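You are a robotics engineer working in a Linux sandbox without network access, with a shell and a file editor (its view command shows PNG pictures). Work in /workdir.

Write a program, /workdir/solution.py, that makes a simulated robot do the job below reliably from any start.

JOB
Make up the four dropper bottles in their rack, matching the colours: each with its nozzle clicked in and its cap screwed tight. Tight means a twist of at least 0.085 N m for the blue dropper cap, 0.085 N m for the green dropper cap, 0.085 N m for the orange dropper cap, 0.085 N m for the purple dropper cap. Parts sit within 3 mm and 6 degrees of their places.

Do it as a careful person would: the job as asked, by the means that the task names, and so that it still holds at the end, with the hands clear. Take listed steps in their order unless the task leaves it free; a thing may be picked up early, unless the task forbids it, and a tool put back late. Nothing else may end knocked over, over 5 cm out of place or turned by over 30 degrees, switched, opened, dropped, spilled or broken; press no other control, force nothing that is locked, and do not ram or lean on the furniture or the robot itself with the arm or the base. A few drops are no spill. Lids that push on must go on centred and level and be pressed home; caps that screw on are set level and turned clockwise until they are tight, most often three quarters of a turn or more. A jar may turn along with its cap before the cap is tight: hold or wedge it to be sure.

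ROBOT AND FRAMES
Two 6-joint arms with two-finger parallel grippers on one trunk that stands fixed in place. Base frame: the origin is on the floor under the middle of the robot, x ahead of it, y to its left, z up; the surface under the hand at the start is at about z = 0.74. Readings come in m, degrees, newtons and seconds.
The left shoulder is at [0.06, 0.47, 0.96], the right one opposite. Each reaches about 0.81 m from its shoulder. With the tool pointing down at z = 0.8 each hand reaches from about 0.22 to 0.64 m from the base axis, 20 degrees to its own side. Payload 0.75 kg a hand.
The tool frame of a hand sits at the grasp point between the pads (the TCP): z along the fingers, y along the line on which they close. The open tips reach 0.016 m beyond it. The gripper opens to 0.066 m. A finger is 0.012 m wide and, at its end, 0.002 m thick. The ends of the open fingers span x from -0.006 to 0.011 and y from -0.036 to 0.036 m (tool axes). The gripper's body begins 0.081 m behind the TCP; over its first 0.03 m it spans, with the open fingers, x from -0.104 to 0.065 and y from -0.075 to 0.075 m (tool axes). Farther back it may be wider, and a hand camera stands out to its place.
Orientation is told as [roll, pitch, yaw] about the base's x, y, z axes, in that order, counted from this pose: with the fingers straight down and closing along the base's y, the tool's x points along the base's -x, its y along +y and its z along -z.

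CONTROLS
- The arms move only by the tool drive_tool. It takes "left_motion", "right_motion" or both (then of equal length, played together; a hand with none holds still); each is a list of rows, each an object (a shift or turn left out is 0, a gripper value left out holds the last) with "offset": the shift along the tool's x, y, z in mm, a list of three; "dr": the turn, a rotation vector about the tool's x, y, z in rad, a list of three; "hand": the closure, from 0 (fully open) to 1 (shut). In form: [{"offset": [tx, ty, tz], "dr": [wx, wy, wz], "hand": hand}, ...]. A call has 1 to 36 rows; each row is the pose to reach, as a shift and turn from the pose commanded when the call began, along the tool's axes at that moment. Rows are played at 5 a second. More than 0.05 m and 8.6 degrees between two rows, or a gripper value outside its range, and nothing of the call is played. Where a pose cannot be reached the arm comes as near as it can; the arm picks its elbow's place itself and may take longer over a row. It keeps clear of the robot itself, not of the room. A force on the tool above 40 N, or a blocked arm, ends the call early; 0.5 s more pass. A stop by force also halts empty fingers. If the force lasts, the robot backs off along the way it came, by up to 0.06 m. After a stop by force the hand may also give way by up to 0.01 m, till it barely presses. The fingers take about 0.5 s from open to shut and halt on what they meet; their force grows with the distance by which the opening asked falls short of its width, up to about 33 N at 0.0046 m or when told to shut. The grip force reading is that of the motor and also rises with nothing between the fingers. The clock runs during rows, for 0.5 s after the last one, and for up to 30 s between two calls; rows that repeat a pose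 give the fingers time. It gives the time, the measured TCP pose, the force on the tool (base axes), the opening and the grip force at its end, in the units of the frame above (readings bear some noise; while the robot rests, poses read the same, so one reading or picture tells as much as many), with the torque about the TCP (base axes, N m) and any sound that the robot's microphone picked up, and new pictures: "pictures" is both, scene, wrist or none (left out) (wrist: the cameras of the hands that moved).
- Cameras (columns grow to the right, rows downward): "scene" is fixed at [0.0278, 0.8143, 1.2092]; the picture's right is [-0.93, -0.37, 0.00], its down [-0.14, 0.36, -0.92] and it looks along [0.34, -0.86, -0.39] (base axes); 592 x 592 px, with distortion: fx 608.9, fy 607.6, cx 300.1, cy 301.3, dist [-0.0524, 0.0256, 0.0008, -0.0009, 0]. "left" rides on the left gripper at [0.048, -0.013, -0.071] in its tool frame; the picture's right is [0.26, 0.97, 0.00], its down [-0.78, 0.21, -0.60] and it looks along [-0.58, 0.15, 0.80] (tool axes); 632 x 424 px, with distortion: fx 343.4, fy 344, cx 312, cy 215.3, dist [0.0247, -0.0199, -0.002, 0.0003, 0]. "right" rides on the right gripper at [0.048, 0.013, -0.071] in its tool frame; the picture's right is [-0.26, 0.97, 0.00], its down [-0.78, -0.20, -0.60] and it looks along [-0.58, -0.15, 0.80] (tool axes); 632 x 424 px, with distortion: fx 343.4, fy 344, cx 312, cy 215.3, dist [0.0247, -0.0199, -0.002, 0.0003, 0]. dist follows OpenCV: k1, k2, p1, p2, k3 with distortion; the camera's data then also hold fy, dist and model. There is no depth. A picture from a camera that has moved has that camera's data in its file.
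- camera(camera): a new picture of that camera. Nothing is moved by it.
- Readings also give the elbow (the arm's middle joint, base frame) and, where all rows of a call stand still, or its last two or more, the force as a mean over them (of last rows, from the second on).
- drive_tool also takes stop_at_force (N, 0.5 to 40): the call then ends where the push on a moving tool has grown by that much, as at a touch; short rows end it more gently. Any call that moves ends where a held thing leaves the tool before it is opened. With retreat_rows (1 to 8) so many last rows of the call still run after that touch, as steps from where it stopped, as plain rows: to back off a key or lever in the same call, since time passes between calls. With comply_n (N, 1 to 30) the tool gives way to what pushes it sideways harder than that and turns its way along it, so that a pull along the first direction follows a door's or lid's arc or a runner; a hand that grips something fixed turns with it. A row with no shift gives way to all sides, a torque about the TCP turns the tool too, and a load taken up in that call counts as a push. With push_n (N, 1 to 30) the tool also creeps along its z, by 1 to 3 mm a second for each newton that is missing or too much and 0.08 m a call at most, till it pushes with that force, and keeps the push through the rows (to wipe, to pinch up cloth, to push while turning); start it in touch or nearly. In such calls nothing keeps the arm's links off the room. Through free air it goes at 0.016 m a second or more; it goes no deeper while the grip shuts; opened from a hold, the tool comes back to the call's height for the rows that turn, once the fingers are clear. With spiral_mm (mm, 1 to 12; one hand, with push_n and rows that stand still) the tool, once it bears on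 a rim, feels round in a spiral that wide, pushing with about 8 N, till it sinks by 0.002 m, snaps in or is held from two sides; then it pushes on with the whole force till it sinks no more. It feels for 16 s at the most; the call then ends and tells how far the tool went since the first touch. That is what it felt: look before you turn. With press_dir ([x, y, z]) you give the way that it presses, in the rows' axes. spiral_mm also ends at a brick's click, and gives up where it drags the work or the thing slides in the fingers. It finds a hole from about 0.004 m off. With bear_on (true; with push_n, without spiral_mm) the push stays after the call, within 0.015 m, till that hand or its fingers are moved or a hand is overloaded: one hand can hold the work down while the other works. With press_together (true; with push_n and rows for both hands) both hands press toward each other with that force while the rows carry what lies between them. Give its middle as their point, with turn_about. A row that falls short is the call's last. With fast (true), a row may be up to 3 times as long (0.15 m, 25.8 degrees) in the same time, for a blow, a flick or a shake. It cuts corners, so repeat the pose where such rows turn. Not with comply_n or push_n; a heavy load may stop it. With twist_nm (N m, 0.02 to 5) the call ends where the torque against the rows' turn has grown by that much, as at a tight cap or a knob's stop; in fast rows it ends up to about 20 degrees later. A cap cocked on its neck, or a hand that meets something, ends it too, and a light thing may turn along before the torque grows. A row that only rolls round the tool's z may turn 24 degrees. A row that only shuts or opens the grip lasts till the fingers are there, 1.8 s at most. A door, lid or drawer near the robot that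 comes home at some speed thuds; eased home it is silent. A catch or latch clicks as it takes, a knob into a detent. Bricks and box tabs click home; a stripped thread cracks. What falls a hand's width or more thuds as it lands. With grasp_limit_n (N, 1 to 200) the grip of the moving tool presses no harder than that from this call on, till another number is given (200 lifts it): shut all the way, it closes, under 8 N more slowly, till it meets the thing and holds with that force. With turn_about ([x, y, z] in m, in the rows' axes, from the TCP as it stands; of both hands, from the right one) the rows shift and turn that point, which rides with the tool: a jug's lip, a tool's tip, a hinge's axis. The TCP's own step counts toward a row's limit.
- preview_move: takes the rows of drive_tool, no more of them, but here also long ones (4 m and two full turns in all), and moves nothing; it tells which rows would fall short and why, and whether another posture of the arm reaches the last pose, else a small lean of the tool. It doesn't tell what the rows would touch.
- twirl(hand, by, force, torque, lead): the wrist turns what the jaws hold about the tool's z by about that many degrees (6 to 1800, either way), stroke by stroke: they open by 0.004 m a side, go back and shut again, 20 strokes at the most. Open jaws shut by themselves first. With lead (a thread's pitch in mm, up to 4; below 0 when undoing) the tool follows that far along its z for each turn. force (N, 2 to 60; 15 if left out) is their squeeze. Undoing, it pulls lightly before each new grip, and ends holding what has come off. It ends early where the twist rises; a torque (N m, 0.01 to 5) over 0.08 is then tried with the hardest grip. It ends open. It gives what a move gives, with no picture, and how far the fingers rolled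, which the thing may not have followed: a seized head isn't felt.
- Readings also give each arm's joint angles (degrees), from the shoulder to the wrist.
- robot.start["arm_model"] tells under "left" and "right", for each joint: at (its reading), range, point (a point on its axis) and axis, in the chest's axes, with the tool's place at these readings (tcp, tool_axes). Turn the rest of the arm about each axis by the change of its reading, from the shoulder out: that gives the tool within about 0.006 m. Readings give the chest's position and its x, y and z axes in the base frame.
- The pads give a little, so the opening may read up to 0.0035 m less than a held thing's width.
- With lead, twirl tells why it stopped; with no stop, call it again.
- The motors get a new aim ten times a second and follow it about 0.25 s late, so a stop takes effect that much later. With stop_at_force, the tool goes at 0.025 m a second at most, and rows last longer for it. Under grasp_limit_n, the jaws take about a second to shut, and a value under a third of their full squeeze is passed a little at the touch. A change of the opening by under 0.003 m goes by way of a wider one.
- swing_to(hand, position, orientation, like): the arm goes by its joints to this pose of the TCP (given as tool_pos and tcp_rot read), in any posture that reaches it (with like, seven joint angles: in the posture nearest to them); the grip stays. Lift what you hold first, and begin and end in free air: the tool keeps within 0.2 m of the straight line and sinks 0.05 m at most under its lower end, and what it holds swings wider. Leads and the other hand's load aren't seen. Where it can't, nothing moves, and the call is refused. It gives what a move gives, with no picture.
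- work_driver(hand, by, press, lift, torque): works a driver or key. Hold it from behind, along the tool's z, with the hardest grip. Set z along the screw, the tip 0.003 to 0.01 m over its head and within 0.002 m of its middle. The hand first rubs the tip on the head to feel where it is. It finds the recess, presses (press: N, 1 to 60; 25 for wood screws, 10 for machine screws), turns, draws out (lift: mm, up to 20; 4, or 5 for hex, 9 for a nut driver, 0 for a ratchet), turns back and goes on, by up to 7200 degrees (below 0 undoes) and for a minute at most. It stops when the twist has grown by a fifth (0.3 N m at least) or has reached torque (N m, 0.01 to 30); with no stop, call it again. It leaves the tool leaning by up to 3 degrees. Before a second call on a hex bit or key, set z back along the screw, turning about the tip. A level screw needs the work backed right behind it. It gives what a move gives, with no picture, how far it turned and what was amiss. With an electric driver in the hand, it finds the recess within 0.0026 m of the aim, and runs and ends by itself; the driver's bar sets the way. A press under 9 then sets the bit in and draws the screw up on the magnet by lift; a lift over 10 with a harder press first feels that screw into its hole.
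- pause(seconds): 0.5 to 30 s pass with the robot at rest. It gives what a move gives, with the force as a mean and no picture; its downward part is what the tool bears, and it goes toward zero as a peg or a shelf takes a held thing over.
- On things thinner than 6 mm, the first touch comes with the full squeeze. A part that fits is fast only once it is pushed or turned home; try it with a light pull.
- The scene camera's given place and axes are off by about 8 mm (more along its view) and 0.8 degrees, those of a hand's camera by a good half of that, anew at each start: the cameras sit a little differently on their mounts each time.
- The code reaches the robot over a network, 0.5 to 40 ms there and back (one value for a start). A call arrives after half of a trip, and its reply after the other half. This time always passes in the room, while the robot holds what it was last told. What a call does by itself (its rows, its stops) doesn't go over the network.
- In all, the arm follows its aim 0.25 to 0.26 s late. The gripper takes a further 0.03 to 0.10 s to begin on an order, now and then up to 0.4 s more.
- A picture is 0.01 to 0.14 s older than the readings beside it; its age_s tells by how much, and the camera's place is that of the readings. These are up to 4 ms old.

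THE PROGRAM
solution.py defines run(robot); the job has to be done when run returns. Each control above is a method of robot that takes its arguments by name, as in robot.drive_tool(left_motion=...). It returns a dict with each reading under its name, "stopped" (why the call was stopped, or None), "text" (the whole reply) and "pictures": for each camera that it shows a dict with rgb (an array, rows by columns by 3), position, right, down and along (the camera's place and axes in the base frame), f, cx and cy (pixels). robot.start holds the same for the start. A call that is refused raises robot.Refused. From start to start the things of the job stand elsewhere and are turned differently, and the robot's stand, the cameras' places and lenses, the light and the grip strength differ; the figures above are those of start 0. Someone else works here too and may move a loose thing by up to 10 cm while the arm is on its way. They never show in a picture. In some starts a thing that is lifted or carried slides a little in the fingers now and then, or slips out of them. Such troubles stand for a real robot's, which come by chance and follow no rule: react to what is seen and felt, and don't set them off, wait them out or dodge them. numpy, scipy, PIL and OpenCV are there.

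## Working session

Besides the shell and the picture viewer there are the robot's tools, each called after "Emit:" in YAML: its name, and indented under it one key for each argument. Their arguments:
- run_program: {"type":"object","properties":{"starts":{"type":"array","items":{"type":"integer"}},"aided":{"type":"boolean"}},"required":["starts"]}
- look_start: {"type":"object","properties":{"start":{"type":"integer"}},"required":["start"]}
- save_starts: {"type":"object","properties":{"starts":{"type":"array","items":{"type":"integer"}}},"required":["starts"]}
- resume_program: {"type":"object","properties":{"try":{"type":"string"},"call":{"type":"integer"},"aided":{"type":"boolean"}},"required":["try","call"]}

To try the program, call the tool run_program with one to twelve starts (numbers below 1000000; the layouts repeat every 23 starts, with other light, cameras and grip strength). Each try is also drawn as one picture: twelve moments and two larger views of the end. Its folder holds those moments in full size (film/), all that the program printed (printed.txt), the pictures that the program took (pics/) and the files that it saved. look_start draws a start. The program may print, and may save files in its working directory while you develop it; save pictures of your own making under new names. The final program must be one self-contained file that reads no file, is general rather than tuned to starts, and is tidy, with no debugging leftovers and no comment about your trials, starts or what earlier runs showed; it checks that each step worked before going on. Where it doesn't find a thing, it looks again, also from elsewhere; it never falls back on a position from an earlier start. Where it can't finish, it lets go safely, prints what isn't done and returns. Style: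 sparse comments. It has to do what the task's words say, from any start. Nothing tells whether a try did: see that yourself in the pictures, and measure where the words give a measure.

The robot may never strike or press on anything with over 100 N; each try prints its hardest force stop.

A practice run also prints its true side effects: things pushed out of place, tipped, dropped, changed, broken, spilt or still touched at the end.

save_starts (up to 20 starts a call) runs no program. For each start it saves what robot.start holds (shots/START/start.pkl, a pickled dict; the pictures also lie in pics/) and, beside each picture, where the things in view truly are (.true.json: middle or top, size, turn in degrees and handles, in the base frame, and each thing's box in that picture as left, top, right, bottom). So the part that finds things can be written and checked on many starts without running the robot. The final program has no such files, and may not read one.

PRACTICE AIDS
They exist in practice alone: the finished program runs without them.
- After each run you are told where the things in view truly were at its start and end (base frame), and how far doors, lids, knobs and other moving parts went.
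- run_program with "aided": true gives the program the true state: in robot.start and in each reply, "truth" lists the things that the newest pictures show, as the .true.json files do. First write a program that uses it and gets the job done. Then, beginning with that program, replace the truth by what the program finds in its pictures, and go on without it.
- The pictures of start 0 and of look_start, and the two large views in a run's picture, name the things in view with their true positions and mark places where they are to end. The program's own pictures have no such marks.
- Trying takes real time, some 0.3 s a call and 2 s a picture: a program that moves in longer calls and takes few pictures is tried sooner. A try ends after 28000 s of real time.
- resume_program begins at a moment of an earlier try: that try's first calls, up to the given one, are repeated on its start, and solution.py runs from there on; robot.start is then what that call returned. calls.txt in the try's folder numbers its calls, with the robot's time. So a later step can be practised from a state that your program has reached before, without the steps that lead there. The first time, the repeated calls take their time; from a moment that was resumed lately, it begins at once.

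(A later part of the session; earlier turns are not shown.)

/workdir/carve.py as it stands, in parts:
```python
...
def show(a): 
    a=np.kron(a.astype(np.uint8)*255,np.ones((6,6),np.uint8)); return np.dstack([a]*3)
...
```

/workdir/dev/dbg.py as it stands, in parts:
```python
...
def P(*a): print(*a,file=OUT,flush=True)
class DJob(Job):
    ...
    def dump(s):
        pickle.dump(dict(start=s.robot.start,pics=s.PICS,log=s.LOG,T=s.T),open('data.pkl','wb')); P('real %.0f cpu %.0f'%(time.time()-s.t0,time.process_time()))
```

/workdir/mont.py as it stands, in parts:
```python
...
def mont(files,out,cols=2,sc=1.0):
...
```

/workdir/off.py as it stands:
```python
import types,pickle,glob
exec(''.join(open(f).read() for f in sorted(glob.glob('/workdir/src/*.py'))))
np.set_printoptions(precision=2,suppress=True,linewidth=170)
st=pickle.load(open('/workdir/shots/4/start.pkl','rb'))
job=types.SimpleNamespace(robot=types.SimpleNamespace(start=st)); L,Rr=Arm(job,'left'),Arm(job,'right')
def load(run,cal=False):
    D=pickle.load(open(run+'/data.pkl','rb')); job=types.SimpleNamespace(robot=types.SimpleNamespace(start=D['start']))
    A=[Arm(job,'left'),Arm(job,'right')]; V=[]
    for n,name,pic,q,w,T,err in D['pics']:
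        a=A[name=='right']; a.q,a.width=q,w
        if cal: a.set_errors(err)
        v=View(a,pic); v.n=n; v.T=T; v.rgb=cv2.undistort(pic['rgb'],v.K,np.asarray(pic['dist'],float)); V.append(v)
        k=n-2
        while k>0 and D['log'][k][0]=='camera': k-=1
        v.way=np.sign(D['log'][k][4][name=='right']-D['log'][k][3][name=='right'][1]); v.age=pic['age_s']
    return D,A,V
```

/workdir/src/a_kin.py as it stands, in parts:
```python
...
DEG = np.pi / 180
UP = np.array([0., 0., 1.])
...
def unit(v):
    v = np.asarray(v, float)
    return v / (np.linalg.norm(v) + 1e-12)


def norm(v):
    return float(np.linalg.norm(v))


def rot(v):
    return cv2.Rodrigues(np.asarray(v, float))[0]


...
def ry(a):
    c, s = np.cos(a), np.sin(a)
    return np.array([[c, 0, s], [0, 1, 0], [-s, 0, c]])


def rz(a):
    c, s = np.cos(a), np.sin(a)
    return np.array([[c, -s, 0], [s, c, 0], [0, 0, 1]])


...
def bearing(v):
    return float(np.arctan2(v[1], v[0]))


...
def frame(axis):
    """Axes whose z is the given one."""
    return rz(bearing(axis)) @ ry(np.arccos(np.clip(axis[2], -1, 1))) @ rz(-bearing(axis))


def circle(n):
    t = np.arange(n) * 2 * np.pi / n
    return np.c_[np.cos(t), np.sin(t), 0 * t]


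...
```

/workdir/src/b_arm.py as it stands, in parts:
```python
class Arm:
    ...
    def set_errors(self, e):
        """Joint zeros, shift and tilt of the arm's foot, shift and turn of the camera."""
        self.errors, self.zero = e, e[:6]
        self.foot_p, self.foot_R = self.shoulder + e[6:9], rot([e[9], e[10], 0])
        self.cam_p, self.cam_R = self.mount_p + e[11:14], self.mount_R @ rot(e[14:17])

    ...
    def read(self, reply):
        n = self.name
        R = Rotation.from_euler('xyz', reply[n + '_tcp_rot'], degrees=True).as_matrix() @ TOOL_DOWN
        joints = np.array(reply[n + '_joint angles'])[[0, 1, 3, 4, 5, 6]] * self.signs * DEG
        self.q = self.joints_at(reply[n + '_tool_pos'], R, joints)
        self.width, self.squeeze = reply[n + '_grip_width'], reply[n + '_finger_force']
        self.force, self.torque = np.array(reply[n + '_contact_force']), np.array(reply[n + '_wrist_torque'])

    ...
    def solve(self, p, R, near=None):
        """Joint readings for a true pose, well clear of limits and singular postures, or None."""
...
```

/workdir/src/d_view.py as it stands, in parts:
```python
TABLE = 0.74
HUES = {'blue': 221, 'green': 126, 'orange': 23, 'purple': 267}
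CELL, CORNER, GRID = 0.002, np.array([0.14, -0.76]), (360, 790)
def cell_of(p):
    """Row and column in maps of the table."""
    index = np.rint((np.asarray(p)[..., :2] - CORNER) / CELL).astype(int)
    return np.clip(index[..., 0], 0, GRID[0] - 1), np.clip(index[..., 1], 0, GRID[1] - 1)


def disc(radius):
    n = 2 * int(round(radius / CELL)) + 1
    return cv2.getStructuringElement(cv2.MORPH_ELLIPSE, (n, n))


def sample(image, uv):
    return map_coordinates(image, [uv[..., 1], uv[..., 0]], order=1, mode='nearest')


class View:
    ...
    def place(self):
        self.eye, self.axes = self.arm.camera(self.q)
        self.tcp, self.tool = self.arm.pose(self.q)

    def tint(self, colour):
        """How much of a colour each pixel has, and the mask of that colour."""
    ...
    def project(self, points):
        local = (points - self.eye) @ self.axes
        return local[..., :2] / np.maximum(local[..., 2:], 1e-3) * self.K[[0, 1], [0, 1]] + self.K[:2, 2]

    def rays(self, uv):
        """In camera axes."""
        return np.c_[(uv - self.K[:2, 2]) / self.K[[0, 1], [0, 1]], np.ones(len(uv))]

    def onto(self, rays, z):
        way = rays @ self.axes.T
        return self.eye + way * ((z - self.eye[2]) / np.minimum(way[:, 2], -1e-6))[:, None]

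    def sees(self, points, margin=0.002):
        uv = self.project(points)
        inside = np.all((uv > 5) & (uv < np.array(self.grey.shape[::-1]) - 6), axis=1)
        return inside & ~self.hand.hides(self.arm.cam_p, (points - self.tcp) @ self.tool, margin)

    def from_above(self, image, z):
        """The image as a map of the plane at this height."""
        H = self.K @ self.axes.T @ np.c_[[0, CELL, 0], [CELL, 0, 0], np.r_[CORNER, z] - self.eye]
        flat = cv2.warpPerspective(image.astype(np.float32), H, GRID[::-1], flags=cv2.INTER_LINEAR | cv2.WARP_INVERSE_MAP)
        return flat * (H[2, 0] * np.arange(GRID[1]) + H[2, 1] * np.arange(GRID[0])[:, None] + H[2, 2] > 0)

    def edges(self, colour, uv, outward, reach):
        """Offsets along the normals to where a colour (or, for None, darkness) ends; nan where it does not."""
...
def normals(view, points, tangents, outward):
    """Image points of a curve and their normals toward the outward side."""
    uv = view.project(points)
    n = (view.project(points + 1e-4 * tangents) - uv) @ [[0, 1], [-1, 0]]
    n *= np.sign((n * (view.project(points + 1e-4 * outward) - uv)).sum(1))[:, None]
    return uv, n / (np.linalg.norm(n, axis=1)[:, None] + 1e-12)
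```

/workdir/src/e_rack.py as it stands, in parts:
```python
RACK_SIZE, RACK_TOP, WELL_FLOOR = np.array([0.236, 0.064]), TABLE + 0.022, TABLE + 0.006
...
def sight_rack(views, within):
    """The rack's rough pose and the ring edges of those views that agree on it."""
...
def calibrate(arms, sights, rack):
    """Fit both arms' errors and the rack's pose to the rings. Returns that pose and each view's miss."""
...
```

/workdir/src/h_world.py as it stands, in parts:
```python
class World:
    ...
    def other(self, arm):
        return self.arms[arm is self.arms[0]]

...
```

View /workdir/v/m.png

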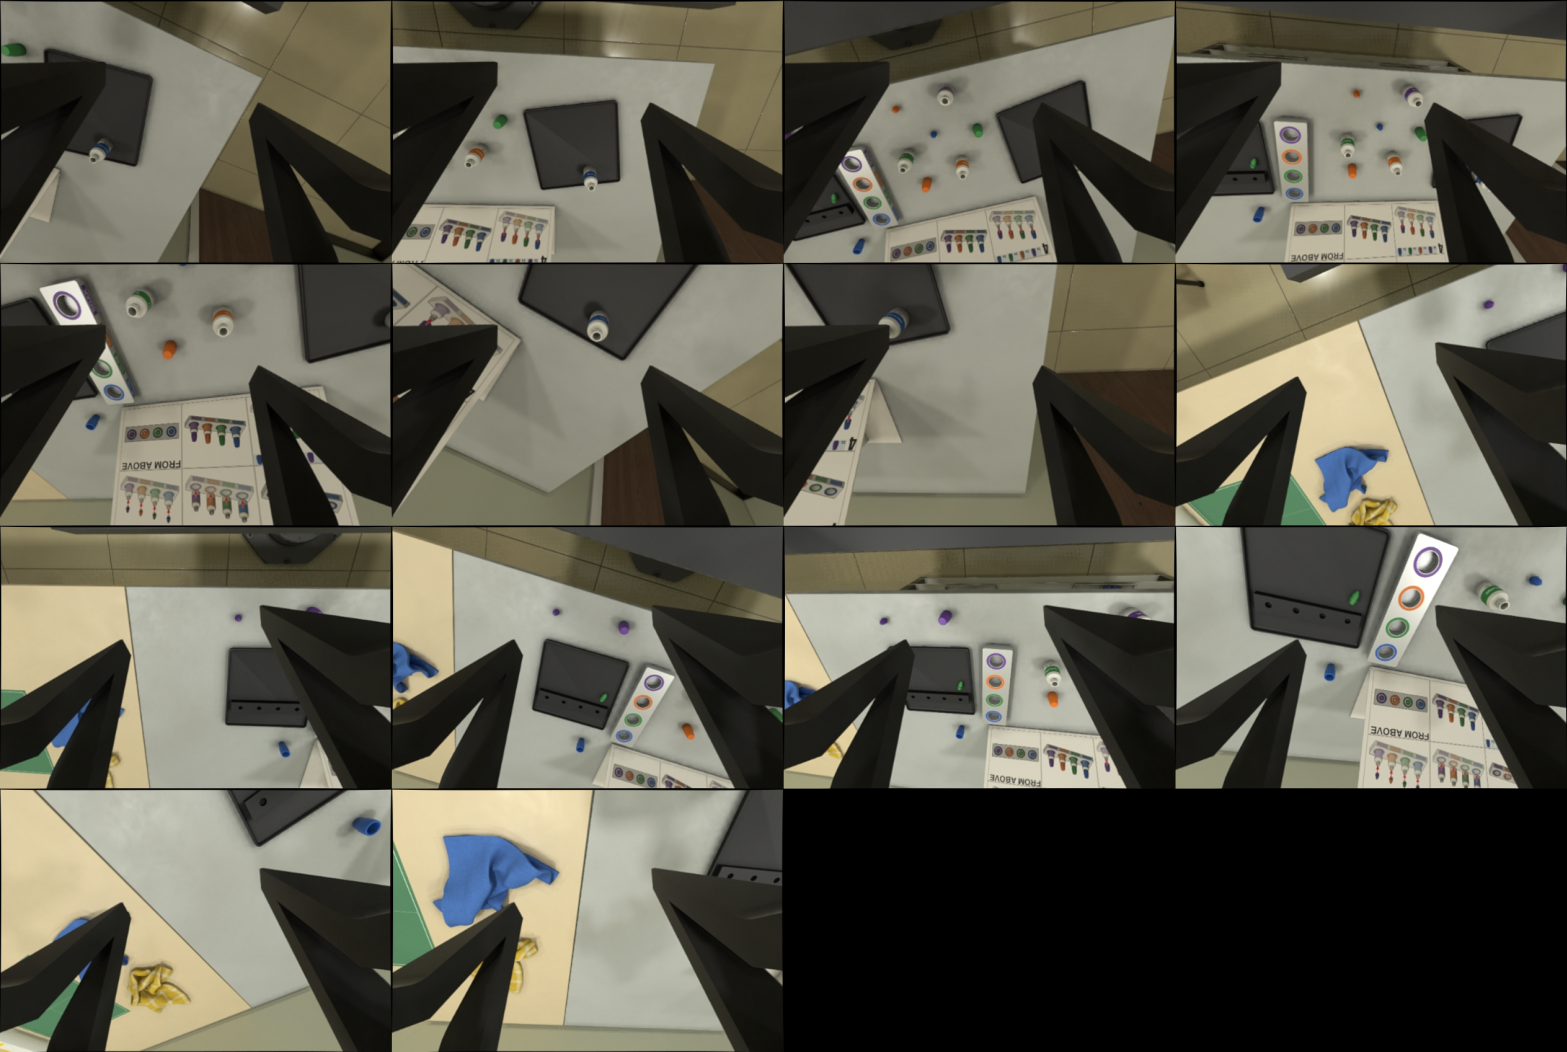

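```bash
cd /workdir; cat > src/f_part.py <<'E'


# Convex pieces of each part as (height over its base, radius) in mm.
PROFILES = {'bottle': [[(0, 15), (48, 15), (53, 13.5), (56, 9)], [(56, 7.4), (68, 7.4)]],
            'nozzle': [[(0, 3.8), (2, 4.7), (7, 4.7)], [(7, 7.1), (9, 7.1)], [(9, 5.5), (17, 5.5), (24, 1.8)]],
            'cap': [[(0, 11.1), (18, 11), (34, 8.6), (36, 7.4)]]}
LABEL = [0.0235, 0.0445, 0.0152, 0.0048]


class Part:
    """A bottle, nozzle or cap. Its pose is its middle and its axis; while held, both are in tool axes."""

    def __init__(self, kind, colour, p=None, axis=UP):
        self.kind, self.colour, self.name = kind, colour, '%s %s' % (colour, kind)
        self.p, self.axis, self.arm, self.plugged = p, axis, None, False
        self.height = PROFILES[kind][-1][-1][0] / 1000
        self.pieces = [np.array(piece) / 1000 - [self.height / 2, 0] for piece in PROFILES[kind]]
        self.radius = max(piece[:, 1].max() for piece in self.pieces)
        z, r = np.vstack(self.pieces).T
        along = np.linspace(z[0] + r[0] / 2, z[-1] - r[-1] / 2, 6)
        self.beads = along, np.maximum(np.interp(along, z, r), 0.007) * 1.05

    def pose(self, p=None, R=None):
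        if self.arm is None:
            return self.p, self.axis
        p, R = self.arm.pose() if p is None else (p, R)
        return p + R @ self.p, R @ self.axis

    def balls(self, *tool_pose):
        p, axis = self.pose(*tool_pose)
        return np.c_[p + self.beads[0][:, None] * axis, self.beads[1]]

    def depth(self, axis):
        """How far it reaches below its middle."""
        z, r = np.vstack(self.pieces).T
        return (r * np.hypot(axis[0], axis[1]) - z * axis[2]).max()

    def silhouette(self, view, p, axis):
        out, hulls, found = circle(24) @ frame(axis).T, [], []
        for piece in self.pieces:
            points = (p + piece[:, :1, None] * axis + piece[:, 1:, None] * out * 1.006).reshape(-1, 3)
            uv = view.project(points)
            order = cv2.convexHull(uv.astype(np.float32), returnPoints=False)[:, 0]
            corners = np.c_[points, uv][np.r_[order, order[0]]]
            sides = np.diff(corners[:, 3:], axis=0)
            lengths = np.r_[0, np.cumsum(np.linalg.norm(sides, axis=1) + 1e-9)]
            n = sides @ [[0, -1], [1, 0]] / np.diff(lengths)[:, None]
            at = np.linspace(0, lengths[-1], int(np.clip(lengths[-1] / 3, 12, 60)), endpoint=False) + 0.01
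            side = np.minimum(np.searchsorted(lengths, at) - 1, len(n) - 1)
            share = ((at - lengths[side]) / np.diff(lengths)[side])[:, None]
            found.append(np.c_[corners[side] * (1 - share) + corners[side + 1] * share, n[side]])
            hulls.append((n, (n * corners[:-1, 3:]).sum(1)))
        for i, j in itertools.permutations(range(len(found)), 2):
            found[i] = found[i][(found[i][:, 3:5] @ hulls[j][0].T - hulls[j][1]).max(1) > 0.3]
        found = np.vstack(found)
        return [(self.colour, found[:, :3], found[:, 3:5], found[:, 5:])]

    def label(self, view, p, axis):
        """The edges of a bottle's coloured band, and of its mouth."""
        low, high, radius, mouth = LABEL
        out, base, sight = circle(40) @ frame(axis).T, p - axis * self.height / 2, view.eye - p
        front = out[(out @ sight - radius) * (high - low) * view.K[0, 0] > 3.5 * sight @ sight]
        curves = [(self.colour, base + axis * z + front * radius, np.cross(axis, front), way * axis) for z, way in ((low, -1), (high, 1))]
        across = sight - axis * (sight @ axis)
        if norm(across) > 0.45 * norm(sight):
            c = radius / norm(across)
            for side in (-1, 1):
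                limb = c * unit(across) + side * np.sqrt(max(0, 1 - c * c)) * np.cross(axis, unit(across))
                curves.append((self.colour, base + np.linspace(low + 0.003, high - 0.003, 8)[:, None] * axis + limb * radius, axis, limb))
        top = base + axis * self.height
        if not self.plugged and unit(view.eye - top) @ axis > 0.4:
            curves.append((None, top + out[::2] * mouth, np.cross(axis, out[::2]), out[::2]))
        return [(colour, points, *normals(view, points, along, outward)) for colour, points, along, outward in curves if len(points)]

    def measure(self, view, p, axis, reach):
        """For each visible point of the outline: how it moves with the pose, and how far off the edge is (pixels)."""
        rows = [np.zeros((0, 7))]
        if (p - view.eye) @ view.axes[:, 2] < 0.045:
            return rows[0]
        for colour, points, uv, n in (self.label if self.kind == 'bottle' else self.silhouette)(view, p, axis):
            seen = view.sees(points, 0.0007)
            if seen.any():
                points, uv, n = points[seen], uv[seen], n[seen]
                scale = view.K[0, 0] / ((points - view.eye) @ view.axes[:, 2:])
                shift = np.c_[n, -(n * view.rays(uv)[:, :2]).sum(1)] * scale @ view.axes.T
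                offset = view.edges(colour, uv, n, np.ceil(max(1.5, reach * scale.mean())))
                rows.append(np.c_[shift, np.cross(points - p, shift), offset])
        return np.vstack(rows)

    def fit(self, views, p, axis, spread, axes=np.eye(3), reaches=(.005, .003, .002, .001, .001)):
        """Refine a pose, trusted to the spread (shifts and turns, in the given axes). Returns it and the share of edges met."""
        root = np.kron(np.eye(2), axes) * np.asarray(spread)
        x, pose = np.zeros(6), (p, axis)
        for reach in reaches:
            rows = [self.measure(view, *pose, reach) for view in views]
            trust = np.concatenate([np.full(len(r), min(1, 25 / (len(r) + 1))) for r in rows])
            rows = np.vstack(rows)
            found = np.isfinite(rows[:, 6])
            if found.sum() < 6:
                return p, axis, 0.
            A, b, step = rows[found, :6] @ root, rows[found, 6], np.zeros(6)
            for tolerance in (6, 2, 1, 0.7):
                weight = trust[found] / (1 + ((b - A @ step) / tolerance) ** 2) / 0.4 ** 2
                step = np.linalg.solve(A.T * weight @ A + np.eye(6), A.T * weight @ b - x)
            x += step
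            pose = p + (root @ x)[:3], rot((root @ x)[3:]) @ axis
        return *pose, float((1 / (1 + ((b - A @ step) / 1.2) ** 4)) @ trust[found] / (trust.sum() + 2))
E
cat > t13.py <<'E'
from off import *
import sys,os
def calib(run):
    D,A,V=load(run); f=run+'/cal.pkl'
    if not os.path.exists(f):
        rack,S=sight_rack(V,0.07); rack,rms=calibrate(A,S,rack); pickle.dump((rack,[a.errors for a in A]),open(f,'wb'))
    rack,E=pickle.load(open(f,'rb'))
    for a,e in zip(A,E): a.set_errors(e)
    for v in V: v.place()
    return D,A,V,rack
RUNS=['runs/017_start22']+['runs/018_start%d'%s for s in (3,6,12,17,20)]
def tpose(t):
    y=t['yaw']*DEG; k=t['tilt']*DEG
    return np.array(t['centre']),np.array([np.sin(k)*np.cos(y),np.sin(k)*np.sin(y),np.cos(k)])
if __name__=='__main__':
  import time
  for run in RUNS:
    D,A,V,rack=calib(run); r=D['T']['dropper rack']; print(run,(rack[:2]-r['centre'][:2])*1e3,rack[2]/DEG-r['yaw']); t0=time.time()
    for kind in PROFILES:
        s=''
        for c in HUES:
            t=D['T'][c+' '+kind]; p,ax=tpose(t); P=Part(kind,c)
            if 20<t['tilt']<160: continue
            vs=sorted([v for v in V if v.sees(P.beads[0][:,None]*ax+p,0.008).all()],key=lambda v:norm(v.eye-p))[:8]
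            q,a,sc=P.fit(vs,p,ax,[.01,.01,.01,.001,.001,.001]); s+=' %d %s %.2f |'%(len(vs),((q-p)*1e3).round(1),sc)
        print('  ',kind,s)
    print(time.time()-t0)
E
python t13.py
```

```text
runs/017_start22 [ 0.63 -1.11] 0.23799144907273728
   bottle  8 [-1.6 -1.   0.4] 0.68 | 3 [-1.1 -1.7  2. ] 0.67 | 3 [-1.7  1.3  1.2] 0.65 | 4 [-1.3 -1.6  1.8] 0.64 |
   nozzle  8 [-1.9 -1.  -0.2] 0.76 | 5 [-1.8 -1.7 -2.3] 0.78 | 7 [-2.3 -1.  -0. ] 0.77 | 3 [ 2.5 -4.  -6.4] 0.57 |
   cap  7 [-1.3 -1.6  0.3] 0.87 | 3 [ 3.2 -3.5 -5.4] 0.62 | 8 [-1.8 -1.4  0.6] 0.79 | 8 [-1.  -1.4 -0.4] 0.81 |
0.4183990955352783
runs/018_start3 [-1.85 -2.15] -0.43260063325034537
   bottle  8 [-3.4 -2.7  1.7] 0.66 | 7 [-4.1 -2.3  3. ] 0.63 | 4 [-1.1 -2.1 -0.5] 0.81 | 5 [-2.4 -1.9  0.7] 0.67 |
   nozzle  4 [-4.6 -1.8  2.2] 0.79 | 3 [-4.3 -2.   2.5] 0.92 | 4 [-4.2 -2.   2.3] 0.95 | 6 [-4.1 -3.4  1.6] 0.76 |
   cap  1 [  5.7   0.2 -15.1] 0.91 | 4 [-4.6 -2.2  2.4] 0.90 | 8 [-4.  -2.5  1.1] 0.94 | 8 [-4.3 -2.3  1.2] 0.91 |
0.3453202247619629
runs/018_start6 [-1.94 -0.06] 0.3338458554641477
   bottle  6 [-3.3  2.3  1.3] 0.67 | 4 [-3.   1.4  1.7] 0.72 | 2 [-3.5  1.5  0.1] 0.85 | 8 [-2.9  1.4  1.3] 0.66 |
   nozzle  8 [-1.4  2.3  0.5] 0.85 | 7 [-1.2  2.5  0.1] 0.91 | 4 [-1.2  2.6  1.2] 0.89 |
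   cap  8 [-1.7  0.9  0.5] 0.90 | 8 [-3.1  1.1  0. ] 0.88 | 8 [-1.8  1.2  0.5] 0.86 | 7 [0.1 1.1 0.1] 0.84 |
0.3091557025909424
runs/018_start12 [ 2.48 -0.54] -0.0961422961715499
   bottle  8 [1.8 0.4 0.9] 0.76 | 5 [-0.2 -1.3  0.2] 0.74 | 5 [ 0.2 -0.8  0.8] 0.75 | 7 [ 1.6 -0.2  0.9] 0.71 |
   nozzle  7 [-0.5 -1.7  0.2] 0.78 | 5 [-1.1 -1.2  0. ] 0.87 | 5 [-1.6 -0.9 -0.9] 0.72 | 8 [-0.7 -0.4  0.1] 0.84 |
   cap  3 [-2.4 -1.8 -0.3] 0.75 | 5 [-1.8 -0.9 -0.9] 0.87 | 8 [-0.2 -1.2  0. ] 0.87 | 4 [-1.  -2.1 -3.9] 0.80 |
0.40503621101379395
runs/018_start17 [-3.02 -4.42] -0.7987572680296608
   bottle  5 [-3.7 -2.6  2.5] 0.76 | 4 [-2.7 -4.1  0.6] 0.69 | 8 [-3.9 -4.9  0.7] 0.57 | 6 [-3.5 -2.7  1.5] 0.57 |
   nozzle  8 [-6.  -3.6  0.4] 0.78 | 8 [-5.7 -3.4  0.5] 0.69 | 4 [-7.5 -3.2  2.2] 0.58 | 3 [-7.1 -5.3  1. ] 0.80 |
   cap  4 [-7.7 -2.8 -0.5] 0.62 | 8 [-5.7 -3.9  0.7] 0.65 | 3 [-6.2 -3.1  1.6] 0.92 | 8 [-4.7 -3.7  0.6] 0.72 |
0.41346168518066406
runs/018_start20 [-2.41 -4.32] -0.3832598990706515
   bottle  3 [ 1.5 -1.5  1.8] 0.84 | 7 [-1.4 -1.8  1.8] 0.66 | 8 [-0.5 -1.1  1.7] 0.65 | 1 [-3.8  0.  12.8] 0.54 |
   nozzle  5 [-2.  -1.3 -0.1] 0.75 | 5 [-2.2 -1.2  0.3] 0.93 | 6 [-5.1 -1.   0.8] 0.67 |
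   cap  8 [-3.8 -3.5 -0.6] 0.91 | 5 [-0.5 -0.6  0.9] 0.70 | 8 [-1.4 -1.7  0.1] 0.79 | 7 [-3.7 -1.7 -0.1] 0.70 |
0.328693151473999
```

```bash
cd /workdir; cat dev/f2.py; cat >> off.py <<'E'
def overlay(v,part,p,axis,size=300,half=None):
    c=v.project(p); half=half or (part.height*0.75+0.004)*v.K[0,0]/((p-v.eye)@v.axes[:,2]); k=size/2/half
    im=cv2.warpAffine(v.rgb[...,::-1].copy(),np.array([[k,0,size/2-k*c[0]],[0,k,size/2-k*c[1]]]),(size,size),flags=cv2.INTER_CUBIC)
    for col,pts,uv,n in (part.label if part.kind=='bottle' else part.silhouette)(v,p,axis):
        s=v.sees(pts,0.0007); o=v.edges(col,uv,n,2)
        for u,nn,ss,oo in zip(uv,n,s,o):
            cv2.circle(im,tuple(int(x) for x in ((u-c)*k+size/2)*4),4,(0,255,255) if ss and abs(oo)<1 else (0,0,255) if ss else (255,255,0),-1,cv2.LINE_AA,2)
    return im
E
cat > t14.py <<'E'
from t13 import *
from mont import mont
D,A,V=load('runs/019_start4',True); print(len(V)); ims=[]
for v in V:
    for name in ('green nozzle','orange cap','orange bottle','green bottle','purple nozzle'):
        c,kind=name.split(); P=Part(kind,c); p,ax=tpose(v.T[name])
        if norm(p-v.eye)<0.16 and v.sees(p[None])[0]:
            q,a,sc=P.fit([v],p,ax,[.01,.01,.01,.01,.01,.001]); print(v.n,name,'%.3f'%norm(p-v.eye),(q-p)*1e3,'along %.1f'%((q-p)@unit(p-v.eye)*1e3),round(sc,2)); ims.append(overlay(v,P,q,a))
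mont(ims[:15],'v/m.png',5)
E
python t14.py
```

```text
CAL={0: [[0.02081, 0.00543, 0.00346, -0.06177, -0.01744, 0.00993, -0.0035, 0.0028, 0.00262, -0.00208, -0.00338, 0.0066, -0.00416, -0.00324, 0.00082, -0.00226, -0.00109], [0.00867, -0.00281, 0.00835, -0.02385, 0.01346, -0.05966, 0.00252, 0.00116, -0.0004, -0.00447, -0.00351, -0.00153, -0.00503, 0.0036, -0.00127, -0.00163, -0.00258]], 4: [[-4e-05, -0.00406, 0.01231, 0.00774, 0.00027, -0.02567, 0.00063, -0.00158, 0.00051, 0.00288, -0.0029, -0.00331, -0.00194, -0.00483, -0.00419, 0.00306, 0.00179], [0.00449, 0.00208, -0.00331, -0.0017, -0.02108, 0.00628, -0.00389, -0.00102, -0.00022, 0.00389, 0.00268, 0.00086, -0.00081, 0.00051, -0.00969, 0.00265, 0.0023]], 22: [[0.01886, 0.01283, 0.00115, -0.07187, 0.01234, 0.00299, 0.00297, 0.00449, 0.00563, -0.0019, -0.00577, -0.00148, 0.0011, -0.00366, -0.00629, -0.00704, -0.00522], [-0.01222, -0.0004, 0.00554, 0.05483, 0.00607, -0.00471, 0.00241, -0.00124, 0.00196, -0.00351, -0.0052, -0.00152, 0.00167, -0.00792, 0.00784, 0.00285, 0.00172]]}
def run(robot):
    J=DJob(robot)
    try:
        L,R=J.arms
        for a,e in zip(J.arms,CAL[4]): a.set_errors(np.array(e))
        for a in sorted(J.arms,key=lambda a:-abs(a.pose()[0][1])): J.park(a)
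        for a,c,az,z in ((R,[.34,-.073,0],25,.772),(R,[.448,-.116,0],15,.778),(L,[.446,.514,0],35,.79)):
            T=tool(az*DEG,60*DEG); p=np.array(c)+[0,0,z]
            a.swing(a.solve(p-heading(az*DEG)*.04+[0,0,.14],T))
            for back in (.04,.012):
                a.follow(a.line(p-heading(az*DEG)*back,T)); J.look(a)
            a.follow(a.line(p-heading(az*DEG)*.04+[0,0,.14],T))
    finally: J.dump()
6
7 green nozzle 0.127 [-0.73 -0.23  0.09] along -0.8 0.92
9 green nozzle 0.099 [-1.35 -0.25  0.27] along -1.4 0.92
13 orange cap 0.127 [ 0.04  0.32 -0.21] along 0.1 0.89
15 orange cap 0.100 [-0.63  0.3   0.07] along -0.6 0.88
19 orange bottle 0.130 [0.67 3.19 1.25] along 2.5 0.71
21 orange bottle 0.104 [-0.22  2.04  1.39] along 1.0 0.67
```

View /workdir/v/m.png

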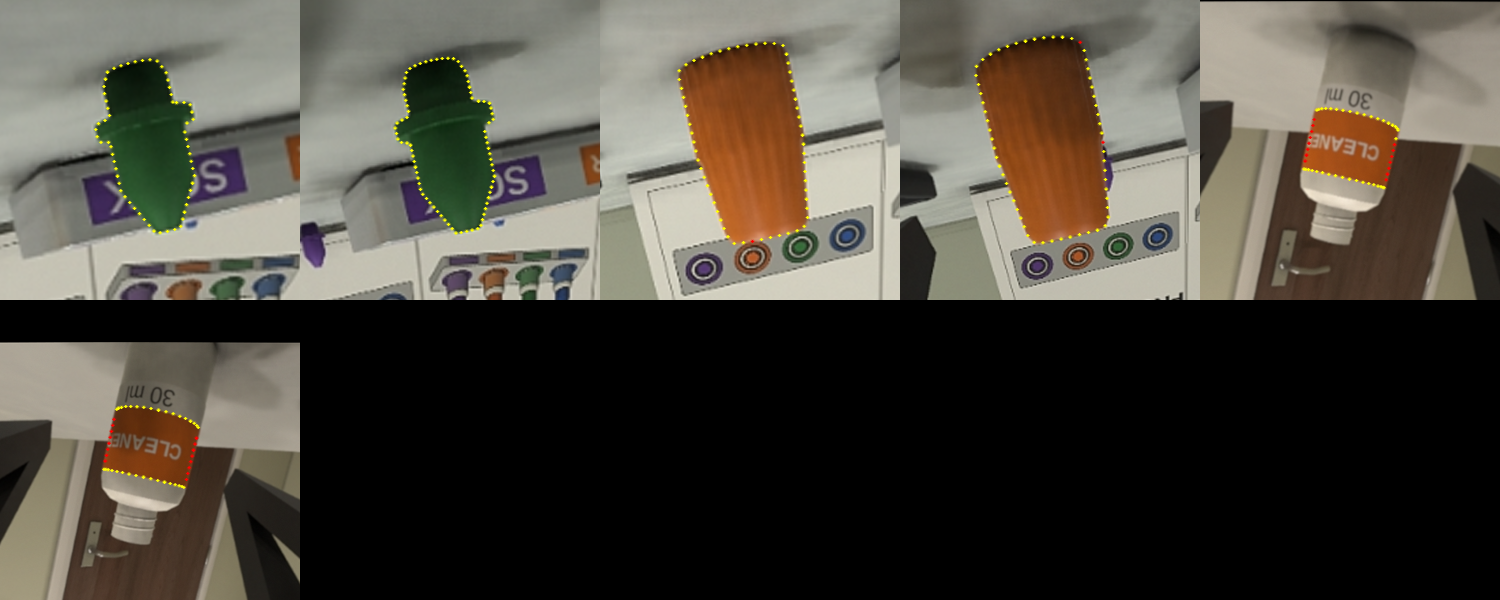

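```bash
cd /workdir; cat > t15.py <<'E'
from t13 import *
from mont import mont
items=[]
for run in RUNS:
    D,A,V,rack=calib(run)
    for c in HUES:
        P=Part('bottle',c); p,ax=tpose(D['T'][c+' bottle'])
        for v in V:
            if v.sees(P.beads[0][:,None]*ax+p,0.012).all() and norm(v.eye-p)<0.33: items.append((P,v,p))
D,A,V=load('runs/019_start4',True)
for v in V[-2:]: items.append((Part('bottle','orange'),v,tpose(v.T['orange bottle'])[0]))
print(len(items))
for it in range(4):
    H=np.zeros((4,4)); g=np.zeros(4); ims=[]; al=[]; SC=[]
    for P,v,p in items:
        # lateral pose free per view, depth tied to truth by 1.5 mm
        F=frame(unit(p-v.eye))
        q,a,sc=P.fit([v],p,UP,[.01,.01,.01,.003,.003,.003],F); al.append((q-p)@F[:,2]); SC.append(sc)
        ims.append(overlay(v,P,q,a,200))
        rows=P.measure(v,q,a,0.001); base=P.label(v,q,a); cols=[]
        for k in range(4):
            LABEL[k]+=1e-7; o=P.label(v,q,a); LABEL[k]-=1e-7
            cols.append(np.concatenate([(((b[2]-c[2])*c[3]).sum(1)/1e-7)[v.sees(c[1],0.0007)] for b,c in zip(o,base)]))
        Jc=np.array(cols).T; ok=np.isfinite(rows[:,6]); Jp=rows[ok,:3]; Jc=Jc[ok]; b=rows[ok,6]; w=1/(1+(b/.8)**2)/.4**2*25/len(b)
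        Hp=Jp.T*w@Jp+np.outer(F[:,2],F[:,2])/.003**2+np.eye(3)/.02**2; gp=Jp.T*w@b-F[:,2]*al[-1]/.003**2; Hx=Jc.T*w@Jp
        H+=Jc.T*w@Jc-Hx@np.linalg.solve(Hp,Hx.T); g+=Jc.T*w@b-Hx@np.linalg.solve(Hp,gp)
    d=np.linalg.solve(H,g); print(np.array(LABEL)*1e3,'along %.1f +- %.1f'%(np.median(al)*1e3,np.std(al)*1e3),np.mean(SC),np.sqrt(np.diag(np.linalg.inv(H)))*1e3)
    for k in range(4): LABEL[k]+=d[k]
mont(ims[::max(1,len(ims)//21)][:21],'v/m.png',7)
E
python t15.py
```

```text
20
[23.5 44.5 15.2  4.8] along 1.4 +- 12.0 0.7353098542939498 [0.2  0.17 0.06 0.03]
[25.71 45.61 15.03  5.47] along -0.7 +- 3.1 0.8669406736058578 [0.17 0.15 0.06 0.02]
[25.96 45.73 15.04  5.52] along -0.2 +- 3.3 0.8681484427473535 [0.16 0.15 0.06 0.02]
[26.02 45.77 15.05  5.53] along -0.3 +- 3.3 0.8673270935818292 [0.16 0.15 0.06 0.02]
```

View /workdir/v/m.png

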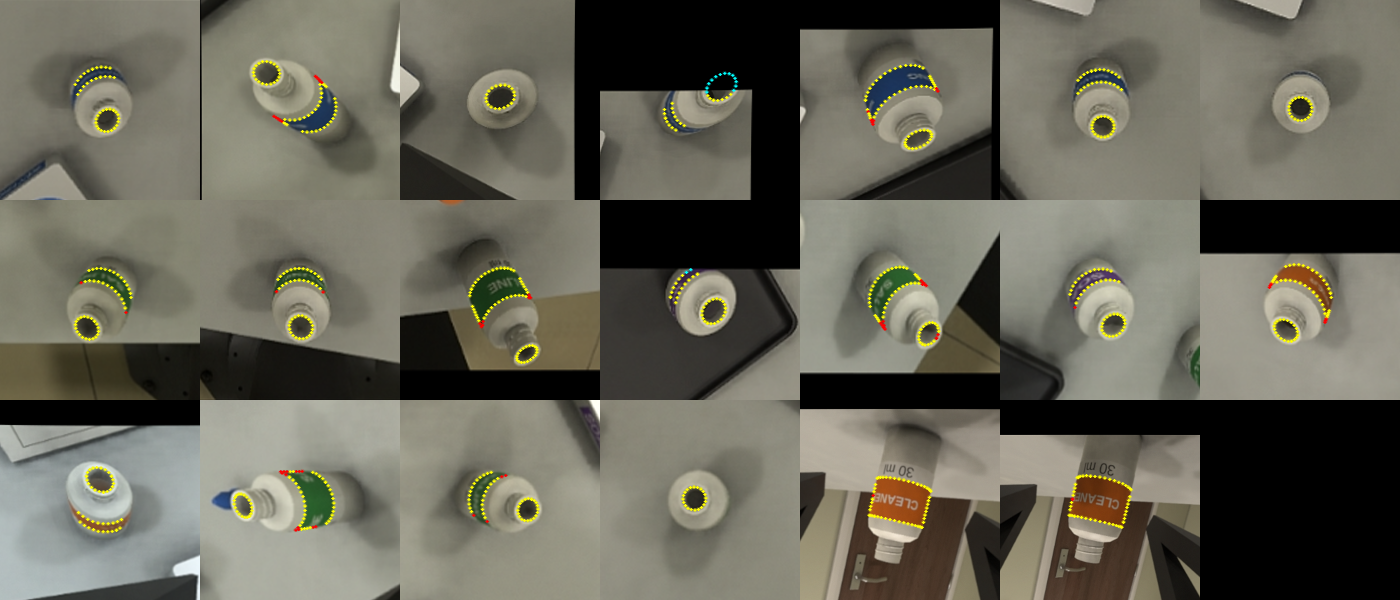

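```bash
cd /workdir; sed -i 's/^LABEL = .*/LABEL = 0.026, 0.0458, 0.01505, 0.0055/' src/f_part.py; python - <<'E'
import re
s=open('src/d_view.py').read()
s=s.replace('''    def from_above(self, image, z):''','''    def unhidden(self):
        """Mask of the pixels that the fingers leave free."""
        v, u = np.mgrid[3:self.grey.shape[0]:8, 3:self.grey.shape[1]:8]
        free = self.sees(self.eye + self.rays(np.c_[u.ravel(), v.ravel()]) @ self.axes.T * 0.3, 0.004).reshape(u.shape)
        return cv2.resize(free.astype(np.uint8), self.grey.shape[::-1], interpolation=cv2.INTER_NEAREST)

    def from_above(self, image, z):''')
open('src/d_view.py','w').write(s)
E
cat > t16.py <<'E'
from t13 import *
from mont import mont
import time,warnings; warnings.simplefilter('ignore')
ims=[]
for run in RUNS[3:]:
    D,A,V,rack=calib(run); t0=time.time(); M=[]
    for v in V:
        f=v.unhidden(); g=v.grey[f>0]; white=np.percentile(g,70)
        m=v.from_above(v.grey/white,0.752); m[v.from_above(f,0.752)<0.99]=np.nan; M.append(m)
    m=np.nanmedian(M,axis=0); print(time.time()-t0)
    ims.append(cv2.cvtColor((np.clip(np.nan_to_num(m)/1.2,0,1)**0.6*255).astype(np.uint8),cv2.COLOR_GRAY2BGR))
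mont(ims,'v/m.png',1,1.2)
E
python t16.py
```

```text
1.2616984844207764
0.889801025390625
0.8120620250701904
```

View /workdir/v/m.png

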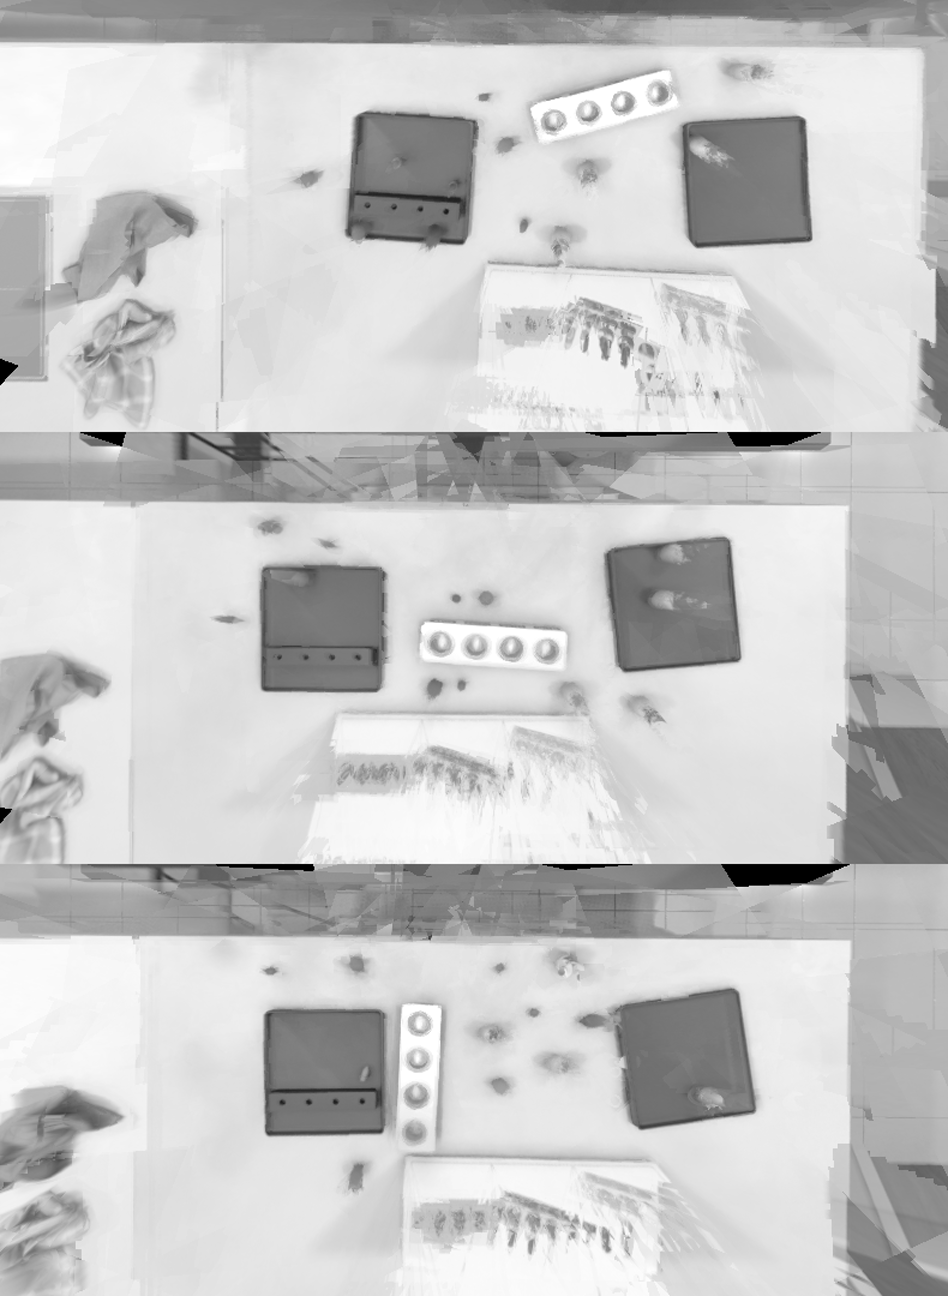

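```bash
cd /workdir; cat > src/g_find.py <<'E'


TRAY_FLOOR, TRAY_RIM, TRAY_STRIP = TABLE + 0.004, TABLE + 0.012, TABLE + 0.016
LEAFLET_WIDTH, LEAFLET_TOP = 0.42, TABLE + 0.27
CELLS = CORNER + CELL * np.indices(GRID).transpose(1, 2, 0)


def within_box(middle, yaw, size):
    """How far each map cell lies inside a rectangle."""
    return (np.asarray(size) / 2 - abs((CELLS - middle[:2]) @ rz(yaw)[:2, :2])).min(2)


def chart_trays(views):
    """A height map of the table and its dark trays."""
    maps = []
    for view in views:
        free = view.unhidden()
        flat = view.from_above(view.grey / np.percentile(view.grey[free > 0], 70), TRAY_RIM)
        maps.append(np.where(view.from_above(free, TRAY_RIM) > 0.99, flat, np.inf))
    maps = np.sort(maps, axis=0)
    top = np.minimum(np.take_along_axis(maps, np.isfinite(maps).sum(0)[None] // 2, 0)[0], 2).astype(np.float32)
    ground = np.full(GRID, TABLE)
    dark = cv2.morphologyEx((top < 0.55).astype(np.uint8), cv2.MORPH_OPEN, disc(0.02))
    for outline in cv2.findContours(dark, cv2.RETR_EXTERNAL, cv2.CHAIN_APPROX_NONE)[0]:
        middle, size, angle = cv2.minAreaRect(np.float32(CORNER + CELL * outline[:, 0, ::-1]))
        if 0.15 < min(size) and max(size) < 0.28:
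            inside = within_box(middle, angle * DEG, size)
            ground[inside > -0.002] = TRAY_RIM
            ground[inside > 0.008] = TRAY_FLOOR
            lines = (inside > 0.012) & (top < 0.85 * cv2.morphologyEx(top, cv2.MORPH_CLOSE, disc(0.006)))
            _, labels, boxes, _ = cv2.connectedComponentsWithStats(lines.astype(np.uint8))
            lines &= (boxes[:, 2:4].max(1) * CELL > 0.04)[labels]
            if lines.any():
                strip = cv2.convexHull(np.argwhere(lines)[:, ::-1].astype(np.int32))
                ground[cv2.fillConvexPoly(np.zeros(GRID, np.uint8), strip, 1) > 0] = TRAY_STRIP
    return ground


def crossing(a, u, b, v):
    """Where rays from two points pass closest, and how far apart they are there."""
    n = np.cross(u, v)
    s, t = [(np.cross(b - a, w) * n).sum(1) / ((n * n).sum(1) + 1e-12) for w in (v, u)]
    p, q = a + s[:, None] * u, b + t[:, None] * v
    return (p + q) / 2, np.where((s > 0) & (np.linalg.norm(n, axis=1) > 0.15), np.linalg.norm(p - q, axis=1), np.inf)


def chart_leaflet(views):
    """A height map of the leaning leaflet, from its print seen from two places; None if it is not found."""
    sift, matcher, marks, cloud = cv2.SIFT_create(600), cv2.BFMatcher(), [], [np.zeros((0, 3))]
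    for view in views:
        points, looks = sift.detectAndCompute(view.grey.clip(0, 255).astype(np.uint8), view.unhidden())
        if len(points) > 20:
            marks.append((view.eye, view.rays(cv2.KeyPoint_convert(points)) @ view.axes.T, looks))
    for (a, u, first), (b, v, second) in itertools.combinations(marks, 2):
        pairs = [(m.queryIdx, m.trainIdx) for m, n in matcher.knnMatch(first, second, k=2) if m.distance < 0.75 * n.distance]
        if pairs:
            i, j = np.array(pairs).T
            points, apart = crossing(a, u[i], b, v[j])
            cloud.append(points[(apart < 0.003) & (points[:, 2] > RACK_TOP + 0.008) & (points[:, 2] < LEAFLET_TOP) & (points[:, 0] < 1)])
    cloud = np.vstack(cloud)
    if len(cloud) < 30:
        return None
    a, b, c = cloud[np.random.default_rng(0).integers(len(cloud), size=(3, 400))]
    planes = [(n, n @ p) for p, n in zip(a, map(unit, np.cross(b - a, c - a))) if 0.2 < abs(n[2]) < 0.9]
    on = max((cloud[abs(cloud @ n - d) < 0.006] for n, d in planes), key=len, default=[])
    if len(on) < 30:
        return None
    n = np.linalg.svd(on - on.mean(0), full_matrices=False)[2][2]
    across = unit(np.cross(UP, n))
    spots = np.sort(on @ across)
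    run = max(np.split(spots, np.flatnonzero(np.diff(spots) > 0.05) + 1), key=len)
    low, high = min(run[1] - 0.02, run[-2] - LEAFLET_WIDTH), max(run[-2] + 0.02, run[1] + LEAFLET_WIDTH)
    ramp = (n @ on.mean(0) - CELLS @ n[:2]) / n[2] + 0.006
    return np.where((CELLS @ across[:2] > low) & (CELLS @ across[:2] < high), np.clip(ramp, TABLE, LEAFLET_TOP), TABLE)


def attitudes(kind, lying):
    """The ways in which a part can rest."""
    if lying:
        return [rz(yaw) @ ry({'nozzle': 101, 'cap': 92, 'bottle': 90}[kind] * DEG) @ UP for yaw in np.arange(8) * np.pi / 4]
    return [UP, -UP] if kind == 'cap' else [UP]


def nearest_views(views, p, count):
    seeing = [view for view in views if view.sees(p[None], 0.004)[0]]
    return sorted(seeing, key=lambda view: norm(view.eye - p))[:count]


def fit_resting(part, views, p, axis, reaches=(.006, .004, .002, .001, .001)):
    turns = [.002] * 3 if abs(axis[2]) > 0.9 else [.002, .04, .4]
    return part.fit(views, p, axis, [.008, .008, .002] + turns, rz(bearing(axis)), reaches)


def coloured_spots(views, colour, z, slack):
    """Places at this height that show the colour in most views."""
    spots = [np.zeros((0, 3))]
    for view in views:
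        _, _, boxes, middles = cv2.connectedComponentsWithStats(view.tint(colour)[1])
        points = view.onto(view.rays(middles), z)
        area = boxes[:, 4] * np.linalg.norm(points - view.eye, axis=1) ** 2 / view.K[0, 0] ** 2
        spots.append(points[(area > 4e-5) & (area < 2e-3)])
    spots = np.vstack(spots)
    hits, looks = np.zeros((2, len(spots)))
    for view in views:
        apart = sample(cv2.distanceTransform(1 - view.tint(colour)[1], cv2.DIST_L2, 3), view.project(spots))
        seen = view.sees(spots, 0.006)
        hits += seen / (1 + (apart * np.linalg.norm(spots - view.eye, axis=1) / view.K[0, 0] / slack) ** 2)
        looks += seen
    share, kept = hits / (looks + 0.3), []
    for i in np.argsort(-share):
        if share[i] > 0.45 and all(norm(spots[i] - p) > 0.012 for p in kept):
            kept.append(spots[np.linalg.norm(spots - spots[i], axis=1) < 2 * slack].mean(0))
            kept.append(spots[i])
    return kept[::2]


def search(views, colour, kinds, ground, taken=()):
    """The loose parts of one colour that the views show."""
    found = []
    for lying, z, slack in ((False, TABLE + 0.016, 0.005), (False, TABLE + 0.042, 0.012), (True, TABLE + 0.012, 0.006)):
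        for spot in coloured_spots(views, colour, z, slack):
            settled = [part.p for score, part in found if score > 0.75]
            floor = ground[cell_of(spot + 0.012 * circle(8))].min()
            if floor > RACK_TOP or any(norm((spot - p)[:2]) < 0.014 for p in settled + list(taken)):
                continue
            near = nearest_views(views, spot, 6)
            for kind in kinds:
                if lying or (kind == 'bottle') == (slack > 0.01):
                    part = Part(kind, colour)
                    tries = [fit_resting(part, near[:4], np.r_[spot[:2], floor + part.depth(axis)], axis, (.008, .005, .002))
                             for axis in attitudes(kind, lying)]
                    p, axis, score = max(tries, key=lambda t: t[2])
                    if score > 0.3:
                        part.p, part.axis, score = fit_resting(part, near, np.r_[p[:2], floor + part.depth(axis)], axis)
                        found.append((score - 0.05 * lying, part))
        if all(any(score > 0.75 and part.kind == kind for score, part in found) for kind in kinds):
            break
    best = {}
    for score, part in sorted(found, key=lambda f: -f[0]):
        if score > 0.5 and part.kind not in best and all(norm((part.p - other.p)[:2]) > 0.014 for other in best.values()):
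            best[part.kind], part.score = part, score
    return list(best.values())
E
cat > t17.py <<'E'
from t13 import *
from mont import mont
import time
ims=[]
for run in RUNS:
    D,A,V,rack=calib(run); t0=time.time(); G=chart_trays(V); t1=time.time(); Lf=chart_leaflet(V); t2=time.time()
    G[within_box(rack,rack[2],RACK_SIZE)>0]=RACK_TOP
    if Lf is not None: G=np.maximum(G,Lf)
    im=cv2.applyColorMap((np.clip((G-TABLE)/0.3,0,1)**0.35*255).astype(np.uint8),cv2.COLORMAP_JET)
    l=D['T']['leaflet']; c=np.array([[a*l['size'][0]/2,b*l['size'][1]/2,0] for a,b in((1,1),(1,-1),(-1,-1),(-1,1))])@rz(l['yaw']*DEG).T+l['centre']
    cv2.polylines(im,[np.array(cell_of(c)).T[:,::-1].astype(np.int32)],True,(255,255,255)); s=''
    for col in HUES:
        F={p.kind:p for p in search(V,col,PROFILES,G)}
        for k in PROFILES:
            p,ax=tpose(D['T'][col+' '+k])
            if k not in F: s+=' MISSING %s %s'%(col,k); continue
            f=F[k]; s+=' %s%s %.0f/%.0f/%.2f'%(col[0],k[0],norm(f.p-p)*1e3,np.degrees(np.arccos(np.clip(f.axis[2],-1,1))),f.score); cv2.circle(im,tuple(int(x) for x in cell_of(f.p)[::-1]),4,(255,255,255))
    print(run[-7:],'%.1f %.1f %.1f'%(t1-t0,t2-t1,time.time()-t2),s); ims.append(im)
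mont(ims,'v/m.png',2,0.9)
E
python t17.py
```

```text
start22 0.9 2.1 8.9  bb 2/0/0.80 bn 2/0/0.79 bc 2/0/0.86 MISSING green bottle gn 3/0/0.74 gc 7/0/0.62 ob 2695/0/0.86 on 3/0/0.81 oc 2520/180/0.82 pb 3034/0/0.88 pn 2/0/0.52 pc 2/0/0.76
_start3 0.7 1.7 10.6  bb 2490/0/0.83 bn 5/0/0.73 bc 6/0/0.88 gb 5/0/0.83 gn 5/0/0.92 gc 6/0/0.92 ob 3/0/0.90 on 5/0/0.95 oc 5/0/0.93 pb 3/0/0.74 pn 6/0/0.74 pc 5/0/0.91
_start6 0.6 1.8 6.2  bb 2001/0/0.77 bn 2/0/0.88 bc 2/0/0.91 gb 3/0/0.84 gn 3/0/0.90 gc 3/0/0.85 ob 4/0/0.93 on 2/0/0.90 oc 2/0/0.87 pb 3/0/0.80 pn 3/109/0.69 pc 1/0/0.82
start12 0.6 1.5 8.6  bb 1790/0/0.63 bn 2/0/0.74 bc 3/0/0.73 gb 2/0/0.79 gn 2/0/0.89 gc 2/0/0.86 ob 1/0/0.90 on 2/0/0.78 oc 1/0/0.84 pb 2/0/0.83 pn 1/0/0.89 pc 3/0/0.78
start17 0.6 1.7 15.0  bb 1951/0/0.83 bn 7/0/0.76 bc 2032/94/0.81 gb 1963/0/0.89 gn 1207/102/0.76 gc 1784/90/0.66 ob 7/0/0.77 on 1353/0/0.64 oc 7/0/0.92 pb 1996/0/0.89 pn 9/0/0.82 pc 6/0/0.80
start20 0.7 1.8 15.1  bb 2/0/0.72 bn 2/0/0.72 bc 5/180/0.92 gb 2/0/0.74 gn 4/100/0.70 gc 2/0/0.81 ob 1/0/0.80 on 2/0/0.90 oc 2/0/0.83 MISSING purple bottle pn 1697/0/0.70 pc 1735/90/0.76
```

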